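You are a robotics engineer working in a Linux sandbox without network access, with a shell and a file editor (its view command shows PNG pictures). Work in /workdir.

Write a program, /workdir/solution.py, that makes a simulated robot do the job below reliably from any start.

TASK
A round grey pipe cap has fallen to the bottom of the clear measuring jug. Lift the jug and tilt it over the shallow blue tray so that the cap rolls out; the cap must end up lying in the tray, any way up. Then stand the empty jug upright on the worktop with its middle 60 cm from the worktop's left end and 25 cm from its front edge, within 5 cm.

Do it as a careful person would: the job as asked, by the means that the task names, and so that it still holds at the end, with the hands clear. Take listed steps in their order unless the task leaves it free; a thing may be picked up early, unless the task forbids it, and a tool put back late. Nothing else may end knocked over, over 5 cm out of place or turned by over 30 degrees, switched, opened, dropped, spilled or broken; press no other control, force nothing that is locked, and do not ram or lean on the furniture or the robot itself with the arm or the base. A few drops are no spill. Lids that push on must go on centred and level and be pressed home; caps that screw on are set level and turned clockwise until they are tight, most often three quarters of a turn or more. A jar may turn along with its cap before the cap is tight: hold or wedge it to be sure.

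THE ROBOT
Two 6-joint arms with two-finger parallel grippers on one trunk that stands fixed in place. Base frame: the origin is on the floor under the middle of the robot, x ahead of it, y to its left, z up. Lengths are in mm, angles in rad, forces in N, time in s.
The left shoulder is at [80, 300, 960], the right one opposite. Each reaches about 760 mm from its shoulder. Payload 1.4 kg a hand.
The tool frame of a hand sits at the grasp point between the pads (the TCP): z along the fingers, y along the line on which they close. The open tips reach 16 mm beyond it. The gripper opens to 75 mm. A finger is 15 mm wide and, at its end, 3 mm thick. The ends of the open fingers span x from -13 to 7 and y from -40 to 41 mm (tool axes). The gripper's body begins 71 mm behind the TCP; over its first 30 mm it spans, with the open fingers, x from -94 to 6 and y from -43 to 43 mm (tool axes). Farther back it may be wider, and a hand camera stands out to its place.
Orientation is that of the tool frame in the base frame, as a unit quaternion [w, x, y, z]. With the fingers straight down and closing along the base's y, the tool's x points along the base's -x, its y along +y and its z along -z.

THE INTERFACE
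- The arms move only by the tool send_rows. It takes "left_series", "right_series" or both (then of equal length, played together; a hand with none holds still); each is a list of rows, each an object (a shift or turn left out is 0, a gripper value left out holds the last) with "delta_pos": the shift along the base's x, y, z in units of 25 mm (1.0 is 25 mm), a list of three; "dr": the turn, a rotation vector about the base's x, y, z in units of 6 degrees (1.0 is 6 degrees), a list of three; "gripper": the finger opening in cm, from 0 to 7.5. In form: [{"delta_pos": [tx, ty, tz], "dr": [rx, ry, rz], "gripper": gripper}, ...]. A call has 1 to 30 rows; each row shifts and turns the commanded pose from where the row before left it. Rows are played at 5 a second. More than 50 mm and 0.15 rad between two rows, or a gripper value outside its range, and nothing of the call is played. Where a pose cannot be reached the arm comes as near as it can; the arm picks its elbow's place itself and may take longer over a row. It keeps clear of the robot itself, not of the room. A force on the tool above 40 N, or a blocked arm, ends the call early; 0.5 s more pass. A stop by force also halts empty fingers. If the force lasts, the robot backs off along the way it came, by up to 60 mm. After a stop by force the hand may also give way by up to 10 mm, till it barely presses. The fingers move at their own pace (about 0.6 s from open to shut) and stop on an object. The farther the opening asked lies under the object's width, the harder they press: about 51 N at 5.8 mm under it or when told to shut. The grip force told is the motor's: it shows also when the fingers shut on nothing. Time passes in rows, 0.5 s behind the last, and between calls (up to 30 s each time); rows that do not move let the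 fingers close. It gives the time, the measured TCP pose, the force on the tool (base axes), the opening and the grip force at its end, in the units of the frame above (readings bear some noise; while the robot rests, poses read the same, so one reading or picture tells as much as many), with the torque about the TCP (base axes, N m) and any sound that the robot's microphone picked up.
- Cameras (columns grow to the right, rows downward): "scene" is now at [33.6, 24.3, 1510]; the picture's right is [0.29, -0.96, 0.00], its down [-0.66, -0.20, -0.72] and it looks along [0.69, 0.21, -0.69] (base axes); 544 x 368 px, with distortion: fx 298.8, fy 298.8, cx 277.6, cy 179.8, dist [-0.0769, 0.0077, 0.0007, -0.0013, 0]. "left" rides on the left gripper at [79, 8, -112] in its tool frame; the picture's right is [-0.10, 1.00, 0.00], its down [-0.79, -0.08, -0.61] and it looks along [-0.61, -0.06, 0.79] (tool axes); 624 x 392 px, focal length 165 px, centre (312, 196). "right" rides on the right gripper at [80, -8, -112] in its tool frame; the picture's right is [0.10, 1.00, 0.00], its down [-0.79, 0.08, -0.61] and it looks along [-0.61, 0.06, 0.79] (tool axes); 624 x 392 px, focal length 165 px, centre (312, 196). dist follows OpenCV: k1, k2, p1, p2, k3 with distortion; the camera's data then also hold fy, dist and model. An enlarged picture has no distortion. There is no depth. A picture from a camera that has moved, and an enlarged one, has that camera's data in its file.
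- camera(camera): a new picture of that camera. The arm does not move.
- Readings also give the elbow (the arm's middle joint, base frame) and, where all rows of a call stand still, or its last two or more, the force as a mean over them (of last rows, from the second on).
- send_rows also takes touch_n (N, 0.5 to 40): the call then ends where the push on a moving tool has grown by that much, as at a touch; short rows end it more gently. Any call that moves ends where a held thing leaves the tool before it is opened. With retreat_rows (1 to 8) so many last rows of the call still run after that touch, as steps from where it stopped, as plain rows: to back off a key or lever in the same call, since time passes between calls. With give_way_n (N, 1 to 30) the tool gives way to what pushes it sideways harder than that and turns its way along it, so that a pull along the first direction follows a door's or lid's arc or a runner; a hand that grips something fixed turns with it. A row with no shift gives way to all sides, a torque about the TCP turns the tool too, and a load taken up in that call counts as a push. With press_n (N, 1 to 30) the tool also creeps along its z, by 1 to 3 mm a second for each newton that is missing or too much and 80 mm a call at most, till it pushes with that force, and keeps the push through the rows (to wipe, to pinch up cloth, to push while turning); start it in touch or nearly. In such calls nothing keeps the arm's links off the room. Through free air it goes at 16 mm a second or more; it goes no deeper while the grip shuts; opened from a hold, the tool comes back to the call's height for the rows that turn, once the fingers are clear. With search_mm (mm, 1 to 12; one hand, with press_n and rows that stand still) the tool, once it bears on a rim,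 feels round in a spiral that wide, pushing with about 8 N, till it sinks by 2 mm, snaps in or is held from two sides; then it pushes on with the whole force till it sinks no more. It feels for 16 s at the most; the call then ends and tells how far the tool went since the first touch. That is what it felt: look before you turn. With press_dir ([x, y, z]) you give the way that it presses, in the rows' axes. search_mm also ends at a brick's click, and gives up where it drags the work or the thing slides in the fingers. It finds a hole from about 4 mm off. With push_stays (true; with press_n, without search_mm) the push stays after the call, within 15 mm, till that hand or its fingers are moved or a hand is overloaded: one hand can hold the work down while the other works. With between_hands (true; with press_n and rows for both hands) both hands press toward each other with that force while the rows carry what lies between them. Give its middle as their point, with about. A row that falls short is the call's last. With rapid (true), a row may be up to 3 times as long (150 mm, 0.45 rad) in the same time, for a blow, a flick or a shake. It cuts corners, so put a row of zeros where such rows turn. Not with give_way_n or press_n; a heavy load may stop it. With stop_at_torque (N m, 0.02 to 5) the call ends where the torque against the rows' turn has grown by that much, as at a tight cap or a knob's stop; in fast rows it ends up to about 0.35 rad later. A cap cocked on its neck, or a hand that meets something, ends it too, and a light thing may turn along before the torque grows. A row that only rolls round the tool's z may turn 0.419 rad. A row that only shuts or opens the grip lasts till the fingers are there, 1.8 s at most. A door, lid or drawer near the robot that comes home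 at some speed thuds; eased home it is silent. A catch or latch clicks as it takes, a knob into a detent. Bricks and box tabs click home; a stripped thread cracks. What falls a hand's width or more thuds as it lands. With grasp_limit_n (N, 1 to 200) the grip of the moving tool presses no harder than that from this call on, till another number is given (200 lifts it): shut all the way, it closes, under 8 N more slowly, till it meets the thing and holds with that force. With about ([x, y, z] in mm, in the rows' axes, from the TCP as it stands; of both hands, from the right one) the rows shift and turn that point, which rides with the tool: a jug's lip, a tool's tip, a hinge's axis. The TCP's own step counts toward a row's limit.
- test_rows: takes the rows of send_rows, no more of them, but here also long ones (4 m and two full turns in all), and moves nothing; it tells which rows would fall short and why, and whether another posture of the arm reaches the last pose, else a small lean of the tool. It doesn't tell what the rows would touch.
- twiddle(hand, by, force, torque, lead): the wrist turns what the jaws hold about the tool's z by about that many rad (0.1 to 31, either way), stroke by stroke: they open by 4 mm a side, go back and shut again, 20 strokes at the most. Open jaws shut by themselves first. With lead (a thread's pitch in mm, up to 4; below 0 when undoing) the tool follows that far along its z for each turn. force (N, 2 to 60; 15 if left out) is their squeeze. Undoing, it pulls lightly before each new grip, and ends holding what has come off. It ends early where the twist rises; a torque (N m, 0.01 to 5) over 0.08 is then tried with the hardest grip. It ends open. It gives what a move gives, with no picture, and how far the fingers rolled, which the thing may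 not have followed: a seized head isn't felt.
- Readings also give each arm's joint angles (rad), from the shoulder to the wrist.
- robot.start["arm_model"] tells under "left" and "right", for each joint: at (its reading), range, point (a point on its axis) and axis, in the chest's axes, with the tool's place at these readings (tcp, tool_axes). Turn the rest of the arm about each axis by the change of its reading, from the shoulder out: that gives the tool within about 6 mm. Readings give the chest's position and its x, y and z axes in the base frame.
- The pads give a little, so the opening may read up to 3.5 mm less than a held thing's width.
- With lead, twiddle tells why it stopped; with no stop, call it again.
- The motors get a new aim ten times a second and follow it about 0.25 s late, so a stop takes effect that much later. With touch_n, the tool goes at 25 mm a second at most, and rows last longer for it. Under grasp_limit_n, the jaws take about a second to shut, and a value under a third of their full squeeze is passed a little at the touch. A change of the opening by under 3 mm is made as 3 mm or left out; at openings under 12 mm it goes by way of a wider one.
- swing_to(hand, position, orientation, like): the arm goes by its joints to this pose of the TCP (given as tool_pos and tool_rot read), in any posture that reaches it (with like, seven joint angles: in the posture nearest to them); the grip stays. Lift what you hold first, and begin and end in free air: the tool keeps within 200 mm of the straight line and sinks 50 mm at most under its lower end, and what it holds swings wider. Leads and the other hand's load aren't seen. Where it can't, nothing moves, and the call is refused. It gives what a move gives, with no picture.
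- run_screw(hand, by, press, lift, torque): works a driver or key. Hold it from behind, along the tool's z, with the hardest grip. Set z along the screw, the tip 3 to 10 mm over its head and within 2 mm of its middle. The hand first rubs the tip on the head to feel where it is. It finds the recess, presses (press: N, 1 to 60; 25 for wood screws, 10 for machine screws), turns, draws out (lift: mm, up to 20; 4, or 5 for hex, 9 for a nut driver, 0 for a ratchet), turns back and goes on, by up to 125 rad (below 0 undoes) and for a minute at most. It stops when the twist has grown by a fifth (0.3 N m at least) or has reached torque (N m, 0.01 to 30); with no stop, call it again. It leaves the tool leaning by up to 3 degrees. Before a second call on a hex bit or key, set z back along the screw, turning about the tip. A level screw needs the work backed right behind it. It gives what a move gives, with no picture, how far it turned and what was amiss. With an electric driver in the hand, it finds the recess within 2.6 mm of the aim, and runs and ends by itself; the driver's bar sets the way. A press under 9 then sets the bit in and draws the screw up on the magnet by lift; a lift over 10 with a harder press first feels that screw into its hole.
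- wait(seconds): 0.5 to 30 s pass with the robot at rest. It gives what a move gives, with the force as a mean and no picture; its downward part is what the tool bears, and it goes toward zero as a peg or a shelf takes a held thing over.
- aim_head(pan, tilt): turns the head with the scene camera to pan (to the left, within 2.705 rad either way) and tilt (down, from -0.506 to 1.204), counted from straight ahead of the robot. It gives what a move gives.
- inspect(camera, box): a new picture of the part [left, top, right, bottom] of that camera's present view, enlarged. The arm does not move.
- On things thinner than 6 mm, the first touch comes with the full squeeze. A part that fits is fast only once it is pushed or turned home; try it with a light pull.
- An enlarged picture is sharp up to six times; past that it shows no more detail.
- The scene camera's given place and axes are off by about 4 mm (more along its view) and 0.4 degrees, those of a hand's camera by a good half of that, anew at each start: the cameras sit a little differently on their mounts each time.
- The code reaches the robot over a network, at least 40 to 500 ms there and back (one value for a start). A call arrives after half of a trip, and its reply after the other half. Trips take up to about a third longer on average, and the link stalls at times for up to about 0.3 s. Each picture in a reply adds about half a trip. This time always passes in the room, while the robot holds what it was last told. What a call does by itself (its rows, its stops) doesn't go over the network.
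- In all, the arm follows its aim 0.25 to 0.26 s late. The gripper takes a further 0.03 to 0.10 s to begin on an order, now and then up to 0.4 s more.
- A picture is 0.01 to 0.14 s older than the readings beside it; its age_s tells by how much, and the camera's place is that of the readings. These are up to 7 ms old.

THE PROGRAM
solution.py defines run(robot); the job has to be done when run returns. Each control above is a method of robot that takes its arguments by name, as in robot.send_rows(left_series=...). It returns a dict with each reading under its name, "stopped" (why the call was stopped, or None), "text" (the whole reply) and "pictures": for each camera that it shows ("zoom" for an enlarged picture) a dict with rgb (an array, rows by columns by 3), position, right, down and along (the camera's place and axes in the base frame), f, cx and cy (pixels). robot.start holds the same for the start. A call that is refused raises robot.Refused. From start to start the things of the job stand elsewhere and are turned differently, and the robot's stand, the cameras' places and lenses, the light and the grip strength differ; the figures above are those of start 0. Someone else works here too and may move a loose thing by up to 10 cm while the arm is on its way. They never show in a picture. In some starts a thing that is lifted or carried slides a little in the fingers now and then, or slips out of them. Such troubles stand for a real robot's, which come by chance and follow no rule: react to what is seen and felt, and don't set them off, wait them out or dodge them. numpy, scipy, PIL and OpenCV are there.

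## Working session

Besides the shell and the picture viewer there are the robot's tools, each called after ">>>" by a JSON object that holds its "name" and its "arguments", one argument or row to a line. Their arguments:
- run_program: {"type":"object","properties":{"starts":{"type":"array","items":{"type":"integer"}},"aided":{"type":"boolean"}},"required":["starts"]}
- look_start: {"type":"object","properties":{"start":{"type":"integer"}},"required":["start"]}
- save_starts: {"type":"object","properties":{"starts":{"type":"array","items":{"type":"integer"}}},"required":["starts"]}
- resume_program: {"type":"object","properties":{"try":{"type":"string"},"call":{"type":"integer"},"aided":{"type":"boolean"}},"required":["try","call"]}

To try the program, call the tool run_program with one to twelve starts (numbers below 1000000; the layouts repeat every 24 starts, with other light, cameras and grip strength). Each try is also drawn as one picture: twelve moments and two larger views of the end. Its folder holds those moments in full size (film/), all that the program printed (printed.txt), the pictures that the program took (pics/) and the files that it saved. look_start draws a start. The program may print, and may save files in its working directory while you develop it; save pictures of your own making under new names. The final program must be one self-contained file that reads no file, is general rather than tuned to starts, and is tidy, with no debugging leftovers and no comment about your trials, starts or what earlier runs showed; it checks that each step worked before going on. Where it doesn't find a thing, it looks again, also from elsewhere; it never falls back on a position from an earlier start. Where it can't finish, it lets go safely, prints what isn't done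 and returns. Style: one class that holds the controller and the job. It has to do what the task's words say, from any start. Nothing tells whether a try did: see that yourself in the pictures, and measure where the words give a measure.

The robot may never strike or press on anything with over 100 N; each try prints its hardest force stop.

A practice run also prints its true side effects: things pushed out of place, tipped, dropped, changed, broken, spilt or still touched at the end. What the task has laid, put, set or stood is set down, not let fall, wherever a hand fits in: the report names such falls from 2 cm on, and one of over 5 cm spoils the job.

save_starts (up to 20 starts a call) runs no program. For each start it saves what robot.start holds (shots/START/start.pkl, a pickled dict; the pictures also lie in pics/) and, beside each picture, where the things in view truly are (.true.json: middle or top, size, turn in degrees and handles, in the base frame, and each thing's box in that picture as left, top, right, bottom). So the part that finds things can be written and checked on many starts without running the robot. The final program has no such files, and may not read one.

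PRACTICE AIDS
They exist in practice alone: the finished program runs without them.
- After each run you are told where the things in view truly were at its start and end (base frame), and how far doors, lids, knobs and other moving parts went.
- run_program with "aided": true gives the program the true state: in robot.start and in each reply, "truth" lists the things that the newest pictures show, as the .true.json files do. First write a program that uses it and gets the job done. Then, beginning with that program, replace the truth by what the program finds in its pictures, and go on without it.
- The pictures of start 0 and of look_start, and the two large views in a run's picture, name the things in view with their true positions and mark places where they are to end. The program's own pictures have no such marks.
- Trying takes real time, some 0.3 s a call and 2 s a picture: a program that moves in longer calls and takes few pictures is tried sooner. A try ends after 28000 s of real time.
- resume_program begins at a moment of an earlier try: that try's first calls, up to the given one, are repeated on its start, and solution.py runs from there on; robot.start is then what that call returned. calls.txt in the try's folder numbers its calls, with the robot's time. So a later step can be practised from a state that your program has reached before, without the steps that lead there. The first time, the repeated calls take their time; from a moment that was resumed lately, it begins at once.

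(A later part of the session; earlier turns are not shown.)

>>> {"name": "run_program", "arguments": {
  "starts": [312,313,314,315,316,317,318,319,320,321,322,323],
  "aided": false
}}

```text
start 312: the program ran to its end; ended at 94 s after 71 calls; force stops 0; side effects: none; picture: runs/017_start312/film.png
truly, at the start (base frame, mm): measuring jug middle [530.0, -35.0, 978.0], turned -90.0 degrees; blue parts tray middle [548.0, 166.0, 916.0], turned 5.0 degrees; long worktop top [640.0, -250.0, 906.0], turned -90.0 degrees; pipe end cap middle [530.0, -20.0, 926.0], turned -90.0 degrees; parts tray top [548.0, 166.0, 910.0], turned 5.0 degrees; microfibre cloth middle [588.0, -461.0, 922.0], its own corners [[632.0, -389.0, 909.0], [670.0, -484.0, 913.0], [606.0, -581.0, 922.0], [578.0, -415.0, 931.0]], 43% lying open; far left unit top drawer middle [616.0, 191.0, 759.0], slid to 0.0 (shut 0.0, open 420.0); inner left unit top drawer middle [607.0, -485.0, 759.0], slid to 0.0 (shut 0.0, open 420.0)
truly, at the end (base frame, mm): measuring jug middle [628.0, -96.0, 978.0], turned -135.0 degrees; blue parts tray middle [548.0, 166.0, 916.0], turned 5.0 degrees; long worktop top [640.0, -250.0, 906.0], turned -90.0 degrees; pipe end cap middle [488.0, 139.0, 931.0], turned -97.0 degrees; parts tray top [548.0, 166.0, 910.0], turned 5.0 degrees; microfibre cloth middle [588.0, -461.0, 922.0], its own corners [[632.0, -389.0, 909.0], [670.0, -484.0, 913.0], [606.0, -581.0, 922.0], [578.0, -415.0, 931.0]], 43% lying open; inner left unit top drawer middle [607.0, -485.0, 759.0], slid to 0.0 (shut 0.0, open 420.0); far left unit top drawer middle [616.0, 191.0, 759.0], slid to 0.0 (shut 0.0, open 420.0)
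truly, parts that move: far left unit top drawer slides from 0 (shut) to 420 (open) mm: 0 at the start, 0 to 0 on the way, 0 at the end; inner left unit top drawer slides from 0 (shut) to 420 (open) mm: 0 at the start, 0 to 0 on the way, 0 at the end
The cap lies in the tray and the jug stands at its place.

start 313: the program ran to its end; ended at 171 s after 117 calls; force stops 0; side effects: none; picture: runs/017_start313/film.png
truly, at the start (base frame, mm): measuring jug middle [530.0, 21.0, 978.0], turned -90.0 degrees; blue parts tray middle [560.0, 232.0, 916.0], turned -157.0 degrees; long worktop top [640.0, -300.0, 906.0], turned -90.0 degrees; pipe end cap middle [530.0, 36.0, 926.0], turned -90.0 degrees; parts tray top [560.0, 232.0, 910.0], turned -157.0 degrees; microfibre cloth middle [588.0, -511.0, 922.0], its own corners [[632.0, -439.0, 909.0], [670.0, -534.0, 913.0], [606.0, -631.0, 922.0], [578.0, -465.0, 931.0]], 43% lying open; far left unit top drawer middle [616.0, 141.0, 759.0], slid to 0.0 (shut 0.0, open 420.0); inner left unit top drawer middle [607.0, -535.0, 759.0], slid to 0.0 (shut 0.0, open 420.0)
truly, at the end (base frame, mm): measuring jug middle [634.0, -169.0, 978.0], turned -93.0 degrees; blue parts tray middle [561.0, 231.0, 916.0], turned -157.0 degrees; long worktop top [640.0, -300.0, 906.0], turned -90.0 degrees; pipe end cap middle [540.0, 240.0, 926.0], turned 104.0 degrees; parts tray top [561.0, 231.0, 910.0], turned -157.0 degrees; microfibre cloth middle [588.0, -511.0, 922.0], its own corners [[632.0, -439.0, 909.0], [670.0, -534.0, 913.0], [606.0, -631.0, 922.0], [578.0, -465.0, 931.0]], 43% lying open; inner left unit top drawer middle [607.0, -535.0, 759.0], slid to 0.0 (shut 0.0, open 420.0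); far left unit top drawer middle [616.0, 141.0, 759.0], slid to 0.0 (shut 0.0, open 420.0)
truly, parts that move: far left unit top drawer slides from 0 (shut) to 420 (open) mm: 0 at the start, 0 to 0 on the way, 0 at the end; inner left unit top drawer slides from 0 (shut) to 420 (open) mm: 0 at the start, 0 to 0 on the way, 0 at the end; far left unit second drawer slides from 0 (shut) to 420 (open) mm: 0 at the start, 0 to 0 on the way, 0 at the end
The cap lies in the tray and the jug stands at its place.

start 314: the program ran to its end; ended at 127 s after 74 calls; force stops 0; side effects: none; picture: runs/017_start314/film.png
truly, at the start (base frame, mm): measuring jug middle [530.0, -122.0, 978.0], turned -90.0 degrees; blue parts tray middle [533.0, 137.0, 916.0], turned 40.0 degrees; pipe end cap middle [530.0, -107.0, 926.0], turned -90.0 degrees; parts tray top [533.0, 137.0, 910.0], turned 40.0 degrees; microfibre cloth middle [588.0, -461.0, 922.0], its own corners [[632.0, -389.0, 909.0], [670.0, -484.0, 913.0], [606.0, -581.0, 922.0], [578.0, -415.0, 931.0]], 43% lying open; far left unit top drawer middle [616.0, 191.0, 759.0], slid to 0.0 (shut 0.0, open 420.0); inner left unit top drawer middle [607.0, -485.0, 759.0], slid to 0.0 (shut 0.0, open 420.0)
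truly, at the end (base frame, mm): measuring jug middle [634.0, -112.0, 978.0], turned -86.0 degrees; blue parts tray middle [534.0, 137.0, 916.0], turned 40.0 degrees; long worktop top [640.0, -250.0, 906.0], turned -90.0 degrees; pipe end cap middle [516.0, 126.0, 926.0], turned 15.0 degrees; parts tray top [534.0, 137.0, 910.0], turned 40.0 degrees; microfibre cloth middle [588.0, -461.0, 922.0], its own corners [[632.0, -389.0, 909.0], [670.0, -484.0, 913.0], [606.0, -581.0, 922.0], [578.0, -415.0, 931.0]], 43% lying open; far left unit top drawer middle [616.0, 191.0, 759.0], slid to 0.0 (shut 0.0, open 420.0); inner left unit top drawer middle [607.0, -485.0, 759.0], slid to 0.0 (shut 0.0, open 420.0)
truly, parts that move: far left unit top drawer slides from 0 (shut) to 420 (open) mm: 0 at the start, 0 to 0 on the way, 0 at the end; inner left unit top drawer slides from 0 (shut) to 420 (open) mm: 0 at the start, 0 to 0 on the way, 0 at the end
The cap lies in the tray and the jug stands at its place.

start 315: the program ran to its end; ended at 122 s after 83 calls; force stops 0; side effects: none; picture: runs/017_start315/film.png
truly, at the start (base frame, mm): measuring jug middle [435.0, -65.0, 978.0], turned -90.0 degrees; blue parts tray middle [492.0, 235.0, 916.0], turned -115.0 degrees; long worktop top [640.0, -250.0, 906.0], turned -90.0 degrees; pipe end cap middle [435.0, -50.0, 926.0], turned -90.0 degrees; parts tray top [492.0, 235.0, 910.0], turned -115.0 degrees; microfibre cloth middle [588.0, -461.0, 922.0], its own corners [[632.0, -389.0, 909.0], [670.0, -484.0, 913.0], [606.0, -581.0, 922.0], [578.0, -415.0, 931.0]], 43% lying open; far left unit top drawer middle [616.0, 191.0, 759.0], slid to 0.0 (shut 0.0, open 420.0); inner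 left unit top drawer middle [607.0, -485.0, 759.0], slid to 0.0 (shut 0.0, open 420.0)
truly, at the end (base frame, mm): measuring jug middle [625.0, -105.0, 978.0], turned -156.0 degrees; blue parts tray middle [492.0, 235.0, 916.0], turned -115.0 degrees; long worktop top [640.0, -250.0, 906.0], turned -90.0 degrees; pipe end cap middle [475.0, 282.0, 926.0], turned -84.0 degrees; parts tray top [492.0, 235.0, 910.0], turned -115.0 degrees; microfibre cloth middle [588.0, -461.0, 922.0], its own corners [[632.0, -389.0, 909.0], [670.0, -484.0, 913.0], [606.0, -581.0, 922.0], [578.0, -415.0, 931.0]], 43% lying open; inner left unit top drawer middle [607.0, -485.0, 759.0], slid to 0.0 (shut 0.0, open 420.0); far left unit top drawer middle [616.0, 191.0, 759.0], slid to 0.0 (shut 0.0, open 420.0)
truly, parts that move: far left unit top drawer slides from 0 (shut) to 420 (open) mm: 0 at the start, 0 to 0 on the way, 0 at the end; inner left unit top drawer slides from 0 (shut) to 420 (open) mm: 0 at the start, 0 to 0 on the way, 0 at the end
The cap lies in the tray and the jug stands at its place.

start 316: the program ran to its end; ended at 95 s after 76 calls; force stops 0; side effects: none; picture: runs/017_start316/film.png
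truly, at the start (base frame, mm): measuring jug middle [530.0, -153.0, 978.0], turned -90.0 degrees; blue parts tray middle [563.0, 155.0, 916.0], turned 35.0 degrees; long worktop top [640.0, -250.0, 906.0], turned -90.0 degrees; pipe end cap middle [530.0, -138.0, 926.0], turned -90.0 degrees; parts tray top [563.0, 155.0, 910.0], turned 35.0 degrees; microfibre cloth middle [588.0, -461.0, 922.0], its own corners [[632.0, -389.0, 909.0], [670.0, -484.0, 913.0], [606.0, -581.0, 922.0], [578.0, -415.0, 931.0]], 43% lying open; far left unit top drawer middle [616.0, 191.0, 759.0], slid to 0.0 (shut 0.0, open 420.0); inner left unit top drawer middle [607.0, -485.0, 759.0], slid to 0.0 (shut 0.0, open 420.0)
truly, at the end (base frame, mm): measuring jug middle [631.0, -107.0, 978.0], turned -72.0 degrees; blue parts tray middle [565.0, 154.0, 916.0], turned 35.0 degrees; long worktop top [640.0, -250.0, 906.0], turned -90.0 degrees; pipe end cap middle [531.0, 99.0, 931.0], turned -79.0 degrees; parts tray top [565.0, 154.0, 910.0], turned 35.0 degrees; microfibre cloth middle [588.0, -461.0, 922.0], its own corners [[632.0, -389.0, 909.0], [670.0, -484.0, 913.0], [606.0, -581.0, 922.0], [578.0, -415.0, 931.0]], 43% lying open; far left unit top drawer middle [616.0, 191.0, 759.0], slid to 0.0 (shut 0.0, open 420.0); inner left unit top drawer middle [607.0, -485.0, 759.0], slid to 0.0 (shut 0.0, open 420.0)
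truly, parts that move: far left unit top drawer slides from 0 (shut) to 420 (open) mm: 0 at the start, 0 to 0 on the way, 0 at the end; inner left unit top drawer slides from 0 (shut) to 420 (open) mm: 0 at the start, 0 to 0 on the way, 0 at the end
The cap lies in the tray and the jug stands at its place.

start 317: the program ran to its end; ended at 115 s after 77 calls; force stops 0; side effects: none; picture: runs/017_start317/film.png
truly, at the start (base frame, mm): measuring jug middle [498.0, -165.0, 978.0], turned -90.0 degrees; blue parts tray middle [490.0, 45.0, 916.0], turned 94.0 degrees; long worktop top [640.0, -350.0, 906.0], turned -90.0 degrees; pipe end cap middle [498.0, -150.0, 926.0], turned -90.0 degrees; parts tray top [490.0, 45.0, 910.0], turned 94.0 degrees; microfibre cloth middle [588.0, -561.0, 922.0], its own corners [[632.0, -489.0, 909.0], [670.0, -584.0, 913.0], [606.0, -681.0, 922.0], [578.0, -515.0, 931.0]], 43% lying open; far left unit top drawer middle [616.0, 91.0, 759.0], slid to 0.0 (shut 0.0, open 420.0); inner left unit top drawer middle [607.0, -585.0, 759.0], slid to 0.0 (shut 0.0, open 420.0)
truly, at the end (base frame, mm): measuring jug middle [636.0, -197.0, 978.0], turned -58.0 degrees; blue parts tray middle [497.0, 49.0, 916.0], turned 95.0 degrees; long worktop top [640.0, -350.0, 906.0], turned -90.0 degrees; pipe end cap middle [476.0, 37.0, 926.0], turned -157.0 degrees; parts tray top [497.0, 49.0, 910.0], turned 95.0 degrees; microfibre cloth middle [588.0, -561.0, 922.0], its own corners [[632.0, -489.0, 909.0], [670.0, -584.0, 913.0], [606.0, -681.0, 922.0], [578.0, -515.0, 931.0]], 43% lying open; inner left unit top drawer middle [607.0, -585.0, 759.0], slid to 0.0 (shut 0.0, open 420.0); far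 left unit top drawer middle [616.0, 91.0, 759.0], slid to 0.0 (shut 0.0, open 420.0)
truly, parts that move: far left unit top drawer slides from 0 (shut) to 420 (open) mm: 0 at the start, 0 to 0 on the way, 0 at the end; inner left unit top drawer slides from 0 (shut) to 420 (open) mm: 0 at the start, 0 to 0 on the way, 0 at the end
The cap lies in the tray and the jug stands at its place.

start 318: the program ran to its end; ended at 93 s after 74 calls; force stops 0; side effects: none; picture: runs/017_start318/film.png
truly, at the start (base frame, mm): measuring jug middle [530.0, 56.0, 978.0], turned -90.0 degrees; blue parts tray middle [585.0, 316.0, 916.0], turned -166.0 degrees; long worktop top [640.0, -250.0, 906.0], turned -90.0 degrees; pipe end cap middle [530.0, 71.0, 926.0], turned -90.0 degrees; parts tray top [585.0, 316.0, 910.0], turned -166.0 degrees; microfibre cloth middle [588.0, -461.0, 922.0], its own corners [[632.0, -389.0, 909.0], [670.0, -484.0, 913.0], [606.0, -581.0, 922.0], [578.0, -415.0, 931.0]], 43% lying open; far left unit top drawer middle [616.0, 191.0, 759.0], slid to 0.0 (shut 0.0, open 420.0); inner left unit top drawer middle [607.0, -485.0, 759.0], slid to 0.0 (shut 0.0, open 420.0)
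truly, at the end (base frame, mm): measuring jug middle [623.0, -98.0, 978.0], turned -140.0 degrees; blue parts tray middle [584.0, 317.0, 916.0], turned -166.0 degrees; long worktop top [640.0, -250.0, 906.0], turned -90.0 degrees; pipe end cap middle [590.0, 343.0, 926.0], turned 149.0 degrees; parts tray top [584.0, 317.0, 910.0], turned -166.0 degrees; microfibre cloth middle [588.0, -461.0, 922.0], its own corners [[632.0, -389.0, 909.0], [670.0, -484.0, 913.0], [606.0, -581.0, 922.0], [578.0, -415.0, 931.0]], 43% lying open; inner left unit top drawer middle [607.0, -485.0, 759.0], slid to 0.0 (shut 0.0, open 420.0); far left unit top drawer middle [616.0, 191.0, 759.0], slid to 0.0 (shut 0.0, open 420.0)
truly, parts that move: far left unit top drawer slides from 0 (shut) to 420 (open) mm: 0 at the start, 0 to 0 on the way, 0 at the end; inner left unit top drawer slides from 0 (shut) to 420 (open) mm: 0 at the start, 0 to 0 on the way, 0 at the end
The cap lies in the tray and the jug stands at its place.

start 319: the program ran to its end; ended at 105 s after 72 calls; force stops 0; side effects: none; picture: runs/017_start319/film.png
truly, at the start (base frame, mm): measuring jug middle [530.0, 87.0, 978.0], turned -90.0 degrees; blue parts tray middle [572.0, 320.0, 916.0], turned 3.0 degrees; long worktop top [640.0, -250.0, 906.0], turned -90.0 degrees; pipe end cap middle [530.0, 102.0, 926.0], turned -90.0 degrees; parts tray top [572.0, 320.0, 910.0], turned 3.0 degrees; microfibre cloth middle [588.0, -461.0, 922.0], its own corners [[632.0, -389.0, 909.0], [670.0, -484.0, 913.0], [606.0, -581.0, 922.0], [578.0, -415.0, 931.0]], 43% lying open; far left unit top drawer middle [616.0, 191.0, 759.0], slid to 0.0 (shut 0.0, open 420.0); inner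 left unit top drawer middle [607.0, -485.0, 759.0], slid to 0.0 (shut 0.0, open 420.0)
truly, at the end (base frame, mm): measuring jug middle [623.0, -111.0, 978.0], turned -143.0 degrees; blue parts tray middle [572.0, 319.0, 916.0], turned 3.0 degrees; long worktop top [640.0, -250.0, 906.0], turned -90.0 degrees; pipe end cap middle [542.0, 322.0, 926.0], turned 125.0 degrees; parts tray top [572.0, 319.0, 910.0], turned 3.0 degrees; microfibre cloth middle [588.0, -461.0, 922.0], its own corners [[632.0, -389.0, 909.0], [670.0, -484.0, 913.0], [606.0, -581.0, 922.0], [578.0, -415.0, 931.0]], 43% lying open; inner left unit top drawer middle [607.0, -485.0, 759.0], slid to 0.0 (shut 0.0, open 420.0); far left unit top drawer middle [616.0, 191.0, 759.0], slid to 0.0 (shut 0.0, open 420.0)
truly, parts that move: far left unit top drawer slides from 0 (shut) to 420 (open) mm: 0 at the start, 0 to 0 on the way, 0 at the end; inner left unit top drawer slides from 0 (shut) to 420 (open) mm: 0 at the start, 0 to 0 on the way, 0 at the end
The cap lies in the tray and the jug stands at its place.

start 320: the program ran to its end; ended at 177 s after 114 calls; force stops 0; side effects: none; picture: runs/017_start320/film.png
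truly, at the start (base frame, mm): measuring jug middle [530.0, 56.0, 978.0], turned -90.0 degrees; blue parts tray middle [646.0, 291.0, 916.0], turned -38.0 degrees; long worktop top [640.0, -300.0, 906.0], turned -90.0 degrees; pipe end cap middle [530.0, 71.0, 926.0], turned -90.0 degrees; parts tray top [646.0, 291.0, 910.0], turned -38.0 degrees; microfibre cloth middle [588.0, -511.0, 922.0], its own corners [[632.0, -439.0, 909.0], [670.0, -534.0, 913.0], [606.0, -631.0, 922.0], [578.0, -465.0, 931.0]], 43% lying open; far left unit top drawer middle [616.0, 141.0, 759.0], slid to 0.0 (shut 0.0, open 420.0); inner left unit top drawer middle [607.0, -535.0, 759.0], slid to 0.0 (shut 0.0, open 420.0)
truly, at the end (base frame, mm): measuring jug middle [625.0, -148.0, 978.0], turned -97.0 degrees; blue parts tray middle [647.0, 291.0, 916.0], turned -38.0 degrees; long worktop top [640.0, -300.0, 906.0], turned -90.0 degrees; pipe end cap middle [650.0, 308.0, 926.0], turned 152.0 degrees; parts tray top [647.0, 291.0, 910.0], turned -38.0 degrees; microfibre cloth middle [588.0, -511.0, 922.0], its own corners [[632.0, -439.0, 909.0], [670.0, -534.0, 913.0], [606.0, -631.0, 922.0], [578.0, -465.0, 931.0]], 43% lying open; inner left unit top drawer middle [607.0, -535.0, 759.0], slid to 0.0 (shut 0.0, open 420.0); far left unit top drawer middle [616.0, 141.0, 759.0], slid to 0.0 (shut 0.0, open 420.0)
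truly, parts that move: far left unit top drawer slides from 0 (shut) to 420 (open) mm: 0 at the start, 0 to 0 on the way, 0 at the end; inner left unit top drawer slides from 0 (shut) to 420 (open) mm: 0 at the start, 0 to 0 on the way, 0 at the end; far left unit second drawer slides from 0 (shut) to 420 (open) mm: 0 at the start, 0 to 0 on the way, 0 at the end
The cap lies in the tray and the jug stands at its place.

start 321: the program ran to its end; ended at 115 s after 73 calls; force stops 0; side effects: none; picture: runs/017_start321/film.png
truly, at the start (base frame, mm): measuring jug middle [530.0, -124.0, 978.0], turned -90.0 degrees; blue parts tray middle [563.0, 114.0, 916.0], turned -54.0 degrees; pipe end cap middle [530.0, -109.0, 926.0], turned -90.0 degrees; parts tray top [563.0, 114.0, 910.0], turned -54.0 degrees; microfibre cloth middle [588.0, -461.0, 922.0], its own corners [[632.0, -389.0, 909.0], [670.0, -484.0, 913.0], [606.0, -581.0, 922.0], [578.0, -415.0, 931.0]], 43% lying open; far left unit top drawer middle [616.0, 191.0, 759.0], slid to 0.0 (shut 0.0, open 420.0); inner left unit top drawer middle [607.0, -485.0, 759.0], slid to 0.0 (shut 0.0, open 420.0)
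truly, at the end (base frame, mm): measuring jug middle [634.0, -101.0, 978.0], turned -88.0 degrees; blue parts tray middle [564.0, 114.0, 916.0], turned -54.0 degrees; long worktop top [640.0, -250.0, 906.0], turned -90.0 degrees; pipe end cap middle [522.0, 158.0, 931.0], turned 15.0 degrees; parts tray top [564.0, 114.0, 910.0], turned -54.0 degrees; microfibre cloth middle [588.0, -461.0, 922.0], its own corners [[632.0, -389.0, 909.0], [670.0, -484.0, 913.0], [606.0, -581.0, 922.0], [578.0, -415.0, 931.0]], 43% lying open; far left unit top drawer middle [616.0, 191.0, 759.0], slid to 0.0 (shut 0.0, open 420.0); inner left unit top drawer middle [607.0, -485.0, 759.0], slid to 0.0 (shut 0.0, open 420.0)
truly, parts that move: far left unit top drawer slides from 0 (shut) to 420 (open) mm: 0 at the start, 0 to 0 on the way, 0 at the end; inner left unit top drawer slides from 0 (shut) to 420 (open) mm: 0 at the start, 0 to 0 on the way, 0 at the end
The cap lies in the tray and the jug stands at its place.

start 322: the program ran to its end; ended at 196 s after 151 calls; force stops 0; side effects: none; picture: runs/017_start322/film.png
truly, at the start (base frame, mm): measuring jug middle [530.0, -181.0, 978.0], turned -90.0 degrees; blue parts tray middle [600.0, 148.0, 916.0], turned 78.0 degrees; long worktop top [640.0, -300.0, 906.0], turned -90.0 degrees; pipe end cap middle [530.0, -166.0, 926.0], turned -90.0 degrees; parts tray top [600.0, 148.0, 910.0], turned 78.0 degrees; microfibre cloth middle [588.0, -511.0, 922.0], its own corners [[632.0, -439.0, 909.0], [670.0, -534.0, 913.0], [606.0, -631.0, 922.0], [578.0, -465.0, 931.0]], 43% lying open; far left unit top drawer middle [616.0, 141.0, 759.0], slid to 0.0 (shut 0.0, open 420.0);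 inner left unit top drawer middle [607.0, -535.0, 759.0], slid to 0.0 (shut 0.0, open 420.0)
truly, at the end (base frame, mm): measuring jug middle [633.0, -144.0, 978.0], turned -118.0 degrees; blue parts tray middle [600.0, 148.0, 916.0], turned 78.0 degrees; long worktop top [640.0, -300.0, 906.0], turned -90.0 degrees; pipe end cap middle [563.0, 142.0, 931.0], turned 58.0 degrees; microfibre cloth middle [588.0, -511.0, 922.0], its own corners [[632.0, -439.0, 909.0], [670.0, -534.0, 913.0], [606.0, -631.0, 922.0], [578.0, -465.0, 931.0]], 43% lying open; inner left unit top drawer middle [607.0, -535.0, 759.0], slid to 0.0 (shut 0.0, open 420.0); far left unit top drawer middle [616.0, 141.0, 759.0], slid to 0.0 (shut 0.0, open 420.0)
truly, parts that move: far left unit top drawer slides from 0 (shut) to 420 (open) mm: 0 at the start, 0 to 0 on the way, 0 at the end; inner left unit top drawer slides from 0 (shut) to 420 (open) mm: 0 at the start, 0 to 0 on the way, 0 at the end
The cap lies in the tray and the jug stands at its place.

start 323: the program ran to its end; ended at 93 s after 77 calls; force stops 0; side effects: none; picture: runs/017_start323/film.png
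truly, at the start (base frame, mm): measuring jug middle [473.0, -15.0, 978.0], turned -90.0 degrees; blue parts tray middle [495.0, 236.0, 916.0], turned -146.0 degrees; long worktop top [640.0, -200.0, 906.0], turned -90.0 degrees; pipe end cap middle [473.0, 0.0, 926.0], turned -90.0 degrees; parts tray top [495.0, 236.0, 910.0], turned -146.0 degrees; microfibre cloth middle [588.0, -411.0, 922.0], its own corners [[632.0, -339.0, 909.0], [670.0, -434.0, 913.0], [606.0, -531.0, 922.0], [578.0, -365.0, 931.0]], 43% lying open; far left unit top drawer middle [616.0, 241.0, 759.0], slid to 0.0 (shut 0.0, open 420.0); inner left unit top drawer middle [607.0, -435.0, 759.0], slid to 0.0 (shut 0.0, open 420.0); far left unit second drawer middle [615.0, 241.0, 565.0], slid to 0.0 (shut 0.0, open 420.0)
truly, at the end (base frame, mm): measuring jug middle [623.0, -52.0, 978.0], turned -125.0 degrees; blue parts tray middle [496.0, 235.0, 916.0], turned -145.0 degrees; long worktop top [640.0, -200.0, 906.0], turned -90.0 degrees; pipe end cap middle [502.0, 281.0, 931.0], turned 102.0 degrees; parts tray top [496.0, 235.0, 910.0], turned -145.0 degrees; microfibre cloth middle [588.0, -411.0, 922.0], its own corners [[632.0, -339.0, 909.0], [670.0, -434.0, 913.0], [606.0, -531.0, 922.0], [578.0, -365.0, 931.0]], 43% lying open; inner left unit top drawer middle [607.0, -435.0, 759.0], slid to 0.0 (shut 0.0, open 420.0); far left unit top drawer middle [616.0, 241.0, 759.0], slid to 0.0 (shut 0.0, open 420.0)
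truly, parts that move: far left unit top drawer slides from 0 (shut) to 420 (open) mm: 0 at the start, 0 to 0 on the way, 0 at the end; inner left unit top drawer slides from 0 (shut) to 420 (open) mm: 0 at the start, 0 to 0 on the way, 0 at the end; far left unit second drawer slides from 0 (shut) to 420 (open) mm: 0 at the start, 0 to 0 on the way, 0 at the end
The cap lies in the tray and the jug stands at its place.
```

```bash
cd /workdir && grep -n -E 'empty_out|shade|tilt lead' runs/015_start208/log.txt | cut -c1-190 | head -14; cat runs/016_start311/printed.txt
```

```text
16:48   tilt lead 19  w 9.2 tilt 28 lip 143 err [-5. -2. -1.] | J 636,-81,1026/-70/29 C 631,-71,960/-78/29 T 571,74,916/-96/0
17:51   tilt lead 22  w 9.2 tilt 55 lip 86 err [-6. -4.  0.] | J 658,-46,1022/-55/57 C 665,-64,958/-69/61 T 571,74,916/-96/0
18:53   tilt lead 23  w 9.2 tilt 82 lip 47 err [-9. -7.  4.] | J 665,24,1025/-13/84 C 698,-8,978/-118/89 T 571,74,916/-96/0
20:   shade 0.123
22:60   empty_out lead 14  w 9.2 tilt 96 lip 17 err [-11.  -8.   3.] | J 659,44,1014/146/98 C 706,14,979/-177/102 T 572,75,916/-96/0
24:75   empty_out lead -1  w 9.2 tilt 115 lip 5 err [-11. -12.   0.] | J 635,77,1020/166/117 C 568,93,926/163/180 T 580,77,916/-95/0
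26:   shade -0.017
27:81   tilt lead 41  w 9.2 tilt 111 lip 24 err [-12. -11.   4.] | J 637,75,1033/157/113 C 568,93,926/163/180 T 580,77,916/-95/0
28:84   tilt lead 19  w 9.2 tilt 92 lip 80 err [-11.  -6.   1.] | J 665,14,1074/93/93 C 568,93,926/163/180 T 580,77,916/-95/0
29:88   tilt lead 33  w 9.2 tilt 60 lip 68 err [-6. -5.  1.] | J 662,-41,1011/-56/61 C 568,93,926/163/180 T 580,77,916/-95/0
30:90   tilt lead 27  w 9.2 tilt 30 lip 141 err [-5. -1.  5.] | J 645,-86,1024/-76/32 C 568,93,926/163/180 T 580,77,916/-95/0
31:93   tilt lead 27  w 9.2 tilt 1 lip 212 err [-5. -2.  7.] | J 631,-85,1038/-81/1 C 568,93,926/163/180 T 580,77,916/-95/0
Setback: the jug is not where it was.
The cap lies in the tray and the jug stands at its place.
```

```bash
cd /workdir && python - <<'E'
import numpy as np
# start: jug xy, cloth xy, tray start xy, tray end x y yaw, cap xyz
R={300:(681,-156,638,-511,499,227,499,228,-12,459,252,926),301:(626,-194,588,-561,547,120,547,120,-49,492,131,931),
302:(726,-194,688,-561,575,198,575,198,-54,586,200,926),303:(621,-163,588,-511,596,203,596,203,1,602,233,926),
304:(640,-155,588,-511,571,74,583,76,-95,588,130,926),305:(625,-109,588,-461,486,140,486,140,21,469,142,926),
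306:(628,-53,588,-411,499,185,503,186,5,445,179,931),307:(621,-99,588,-461,509,286,508,288,-134,575,308,931),
308:(722,-208,688,-561,555,203,554,205,-141,554,209,931),309:(632,-209,588,-561,489,242,489,242,115,503,292,931),
310:(625,-205,588,-561,573,230,572,231,21,578,260,926),311:(682,-91,638,-461,555,266,555,267,-134,569,339,931),
312:(628,-96,588,-461,548,166,548,166,5,488,139,931),313:(634,-169,588,-511,560,232,561,231,-157,540,240,926),
314:(634,-112,588,-461,533,137,534,137,40,516,126,926),315:(625,-105,588,-461,492,235,492,235,-115,475,282,926),
316:(631,-107,588,-461,563,155,565,154,35,531,99,931),317:(636,-197,588,-561,490,45,497,49,95,476,37,926),
318:(623,-98,588,-461,585,316,584,317,-166,590,343,926),319:(623,-111,588,-461,572,320,572,319,3,542,322,926),
320:(625,-148,588,-511,646,291,647,291,-38,650,308,926),321:(634,-101,588,-461,563,114,564,114,-54,522,158,931),
322:(633,-144,588,-511,600,148,600,148,78,563,142,931),323:(623,-52,588,-411,495,236,496,235,-145,502,281,931)}
for k,(jx,jy,cx,cy,sx,sy,tx,ty,a,px,py,pz) in R.items():
    a=np.radians(a); d=np.array([px-tx,py-ty]); u=d@[np.cos(a),np.sin(a)]; v=d@[-np.sin(a),np.cos(a)]
    print(k,'jug off %.0f'%np.hypot(jx-cx-42,jy-cy-361),'cap inside rim by %.0f'%min(85-abs(u),60-abs(v)),'z',pz,'tray moved %.0f'%np.hypot(tx-sx,ty-sy))
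E
md5sum solution.py runs/017_start323/solution.py runs/016_start300/solution.py
```

```text
300 jug off 6 cap inside rim by 41 z 926 tray moved 1
301 jug off 7 cap inside rim by 26 z 931 tray moved 0
302 jug off 7 cap inside rim by 50 z 926 tray moved 0
303 jug off 16 cap inside rim by 30 z 926 tray moved 0
304 jug off 11 cap inside rim by 31 z 926 tray moved 12
305 jug off 10 cap inside rim by 52 z 926 tray moved 0
306 jug off 4 cap inside rim by 27 z 931 tray moved 4
307 jug off 9 cap inside rim by 24 z 931 tray moved 2
308 jug off 11 cap inside rim by 57 z 931 tray moved 2
309 jug off 9 cap inside rim by 26 z 931 tray moved 0
310 jug off 7 cap inside rim by 35 z 926 tray moved 1
311 jug off 9 cap inside rim by 20 z 931 tray moved 1
312 jug off 4 cap inside rim by 23 z 931 tray moved 0
313 jug off 19 cap inside rim by 44 z 926 tray moved 1
314 jug off 13 cap inside rim by 57 z 926 tray moved 1
315 jug off 7 cap inside rim by 25 z 926 tray moved 0
316 jug off 7 cap inside rim by 26 z 931 tray moved 2
317 jug off 7 cap inside rim by 38 z 926 tray moved 8
318 jug off 7 cap inside rim by 36 z 926 tray moved 1
319 jug off 13 cap inside rim by 55 z 926 tray moved 1
320 jug off 5 cap inside rim by 45 z 926 tray moved 1
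321 jug off 4 cap inside rim by 25 z 931 tray moved 1
322 jug off 7 cap inside rim by 25 z 931 tray moved 0
323 jug off 7 cap inside rim by 26 z 931 tray moved 1
f064809b38781d4acc4035524d56a9be  solution.py
f064809b38781d4acc4035524d56a9be  runs/017_start323/solution.py
f064809b38781d4acc4035524d56a9be  runs/016_start300/solution.py
```

View /workdir/runs/016_start311/film.png

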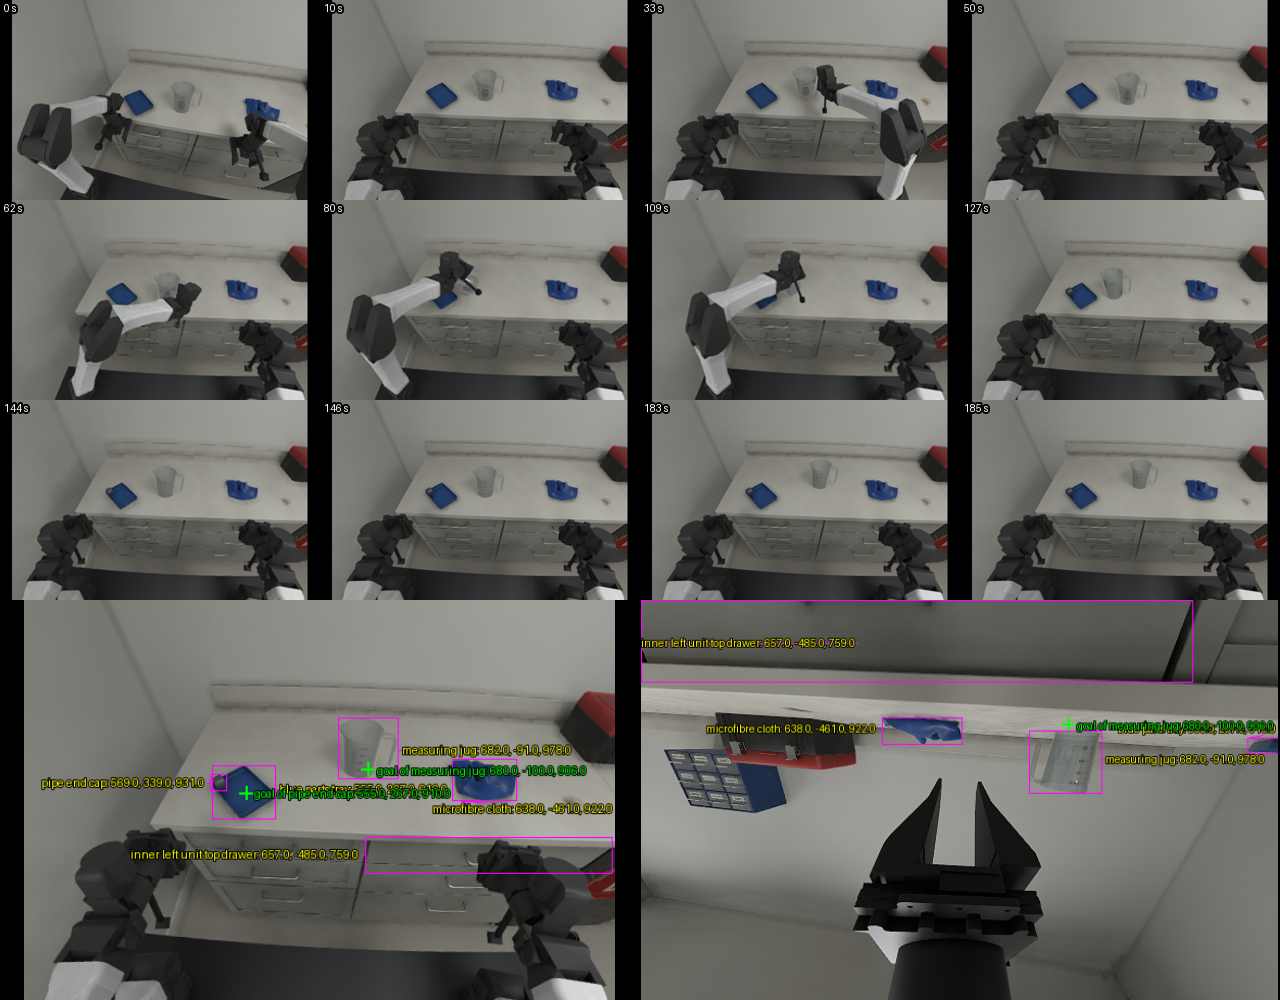

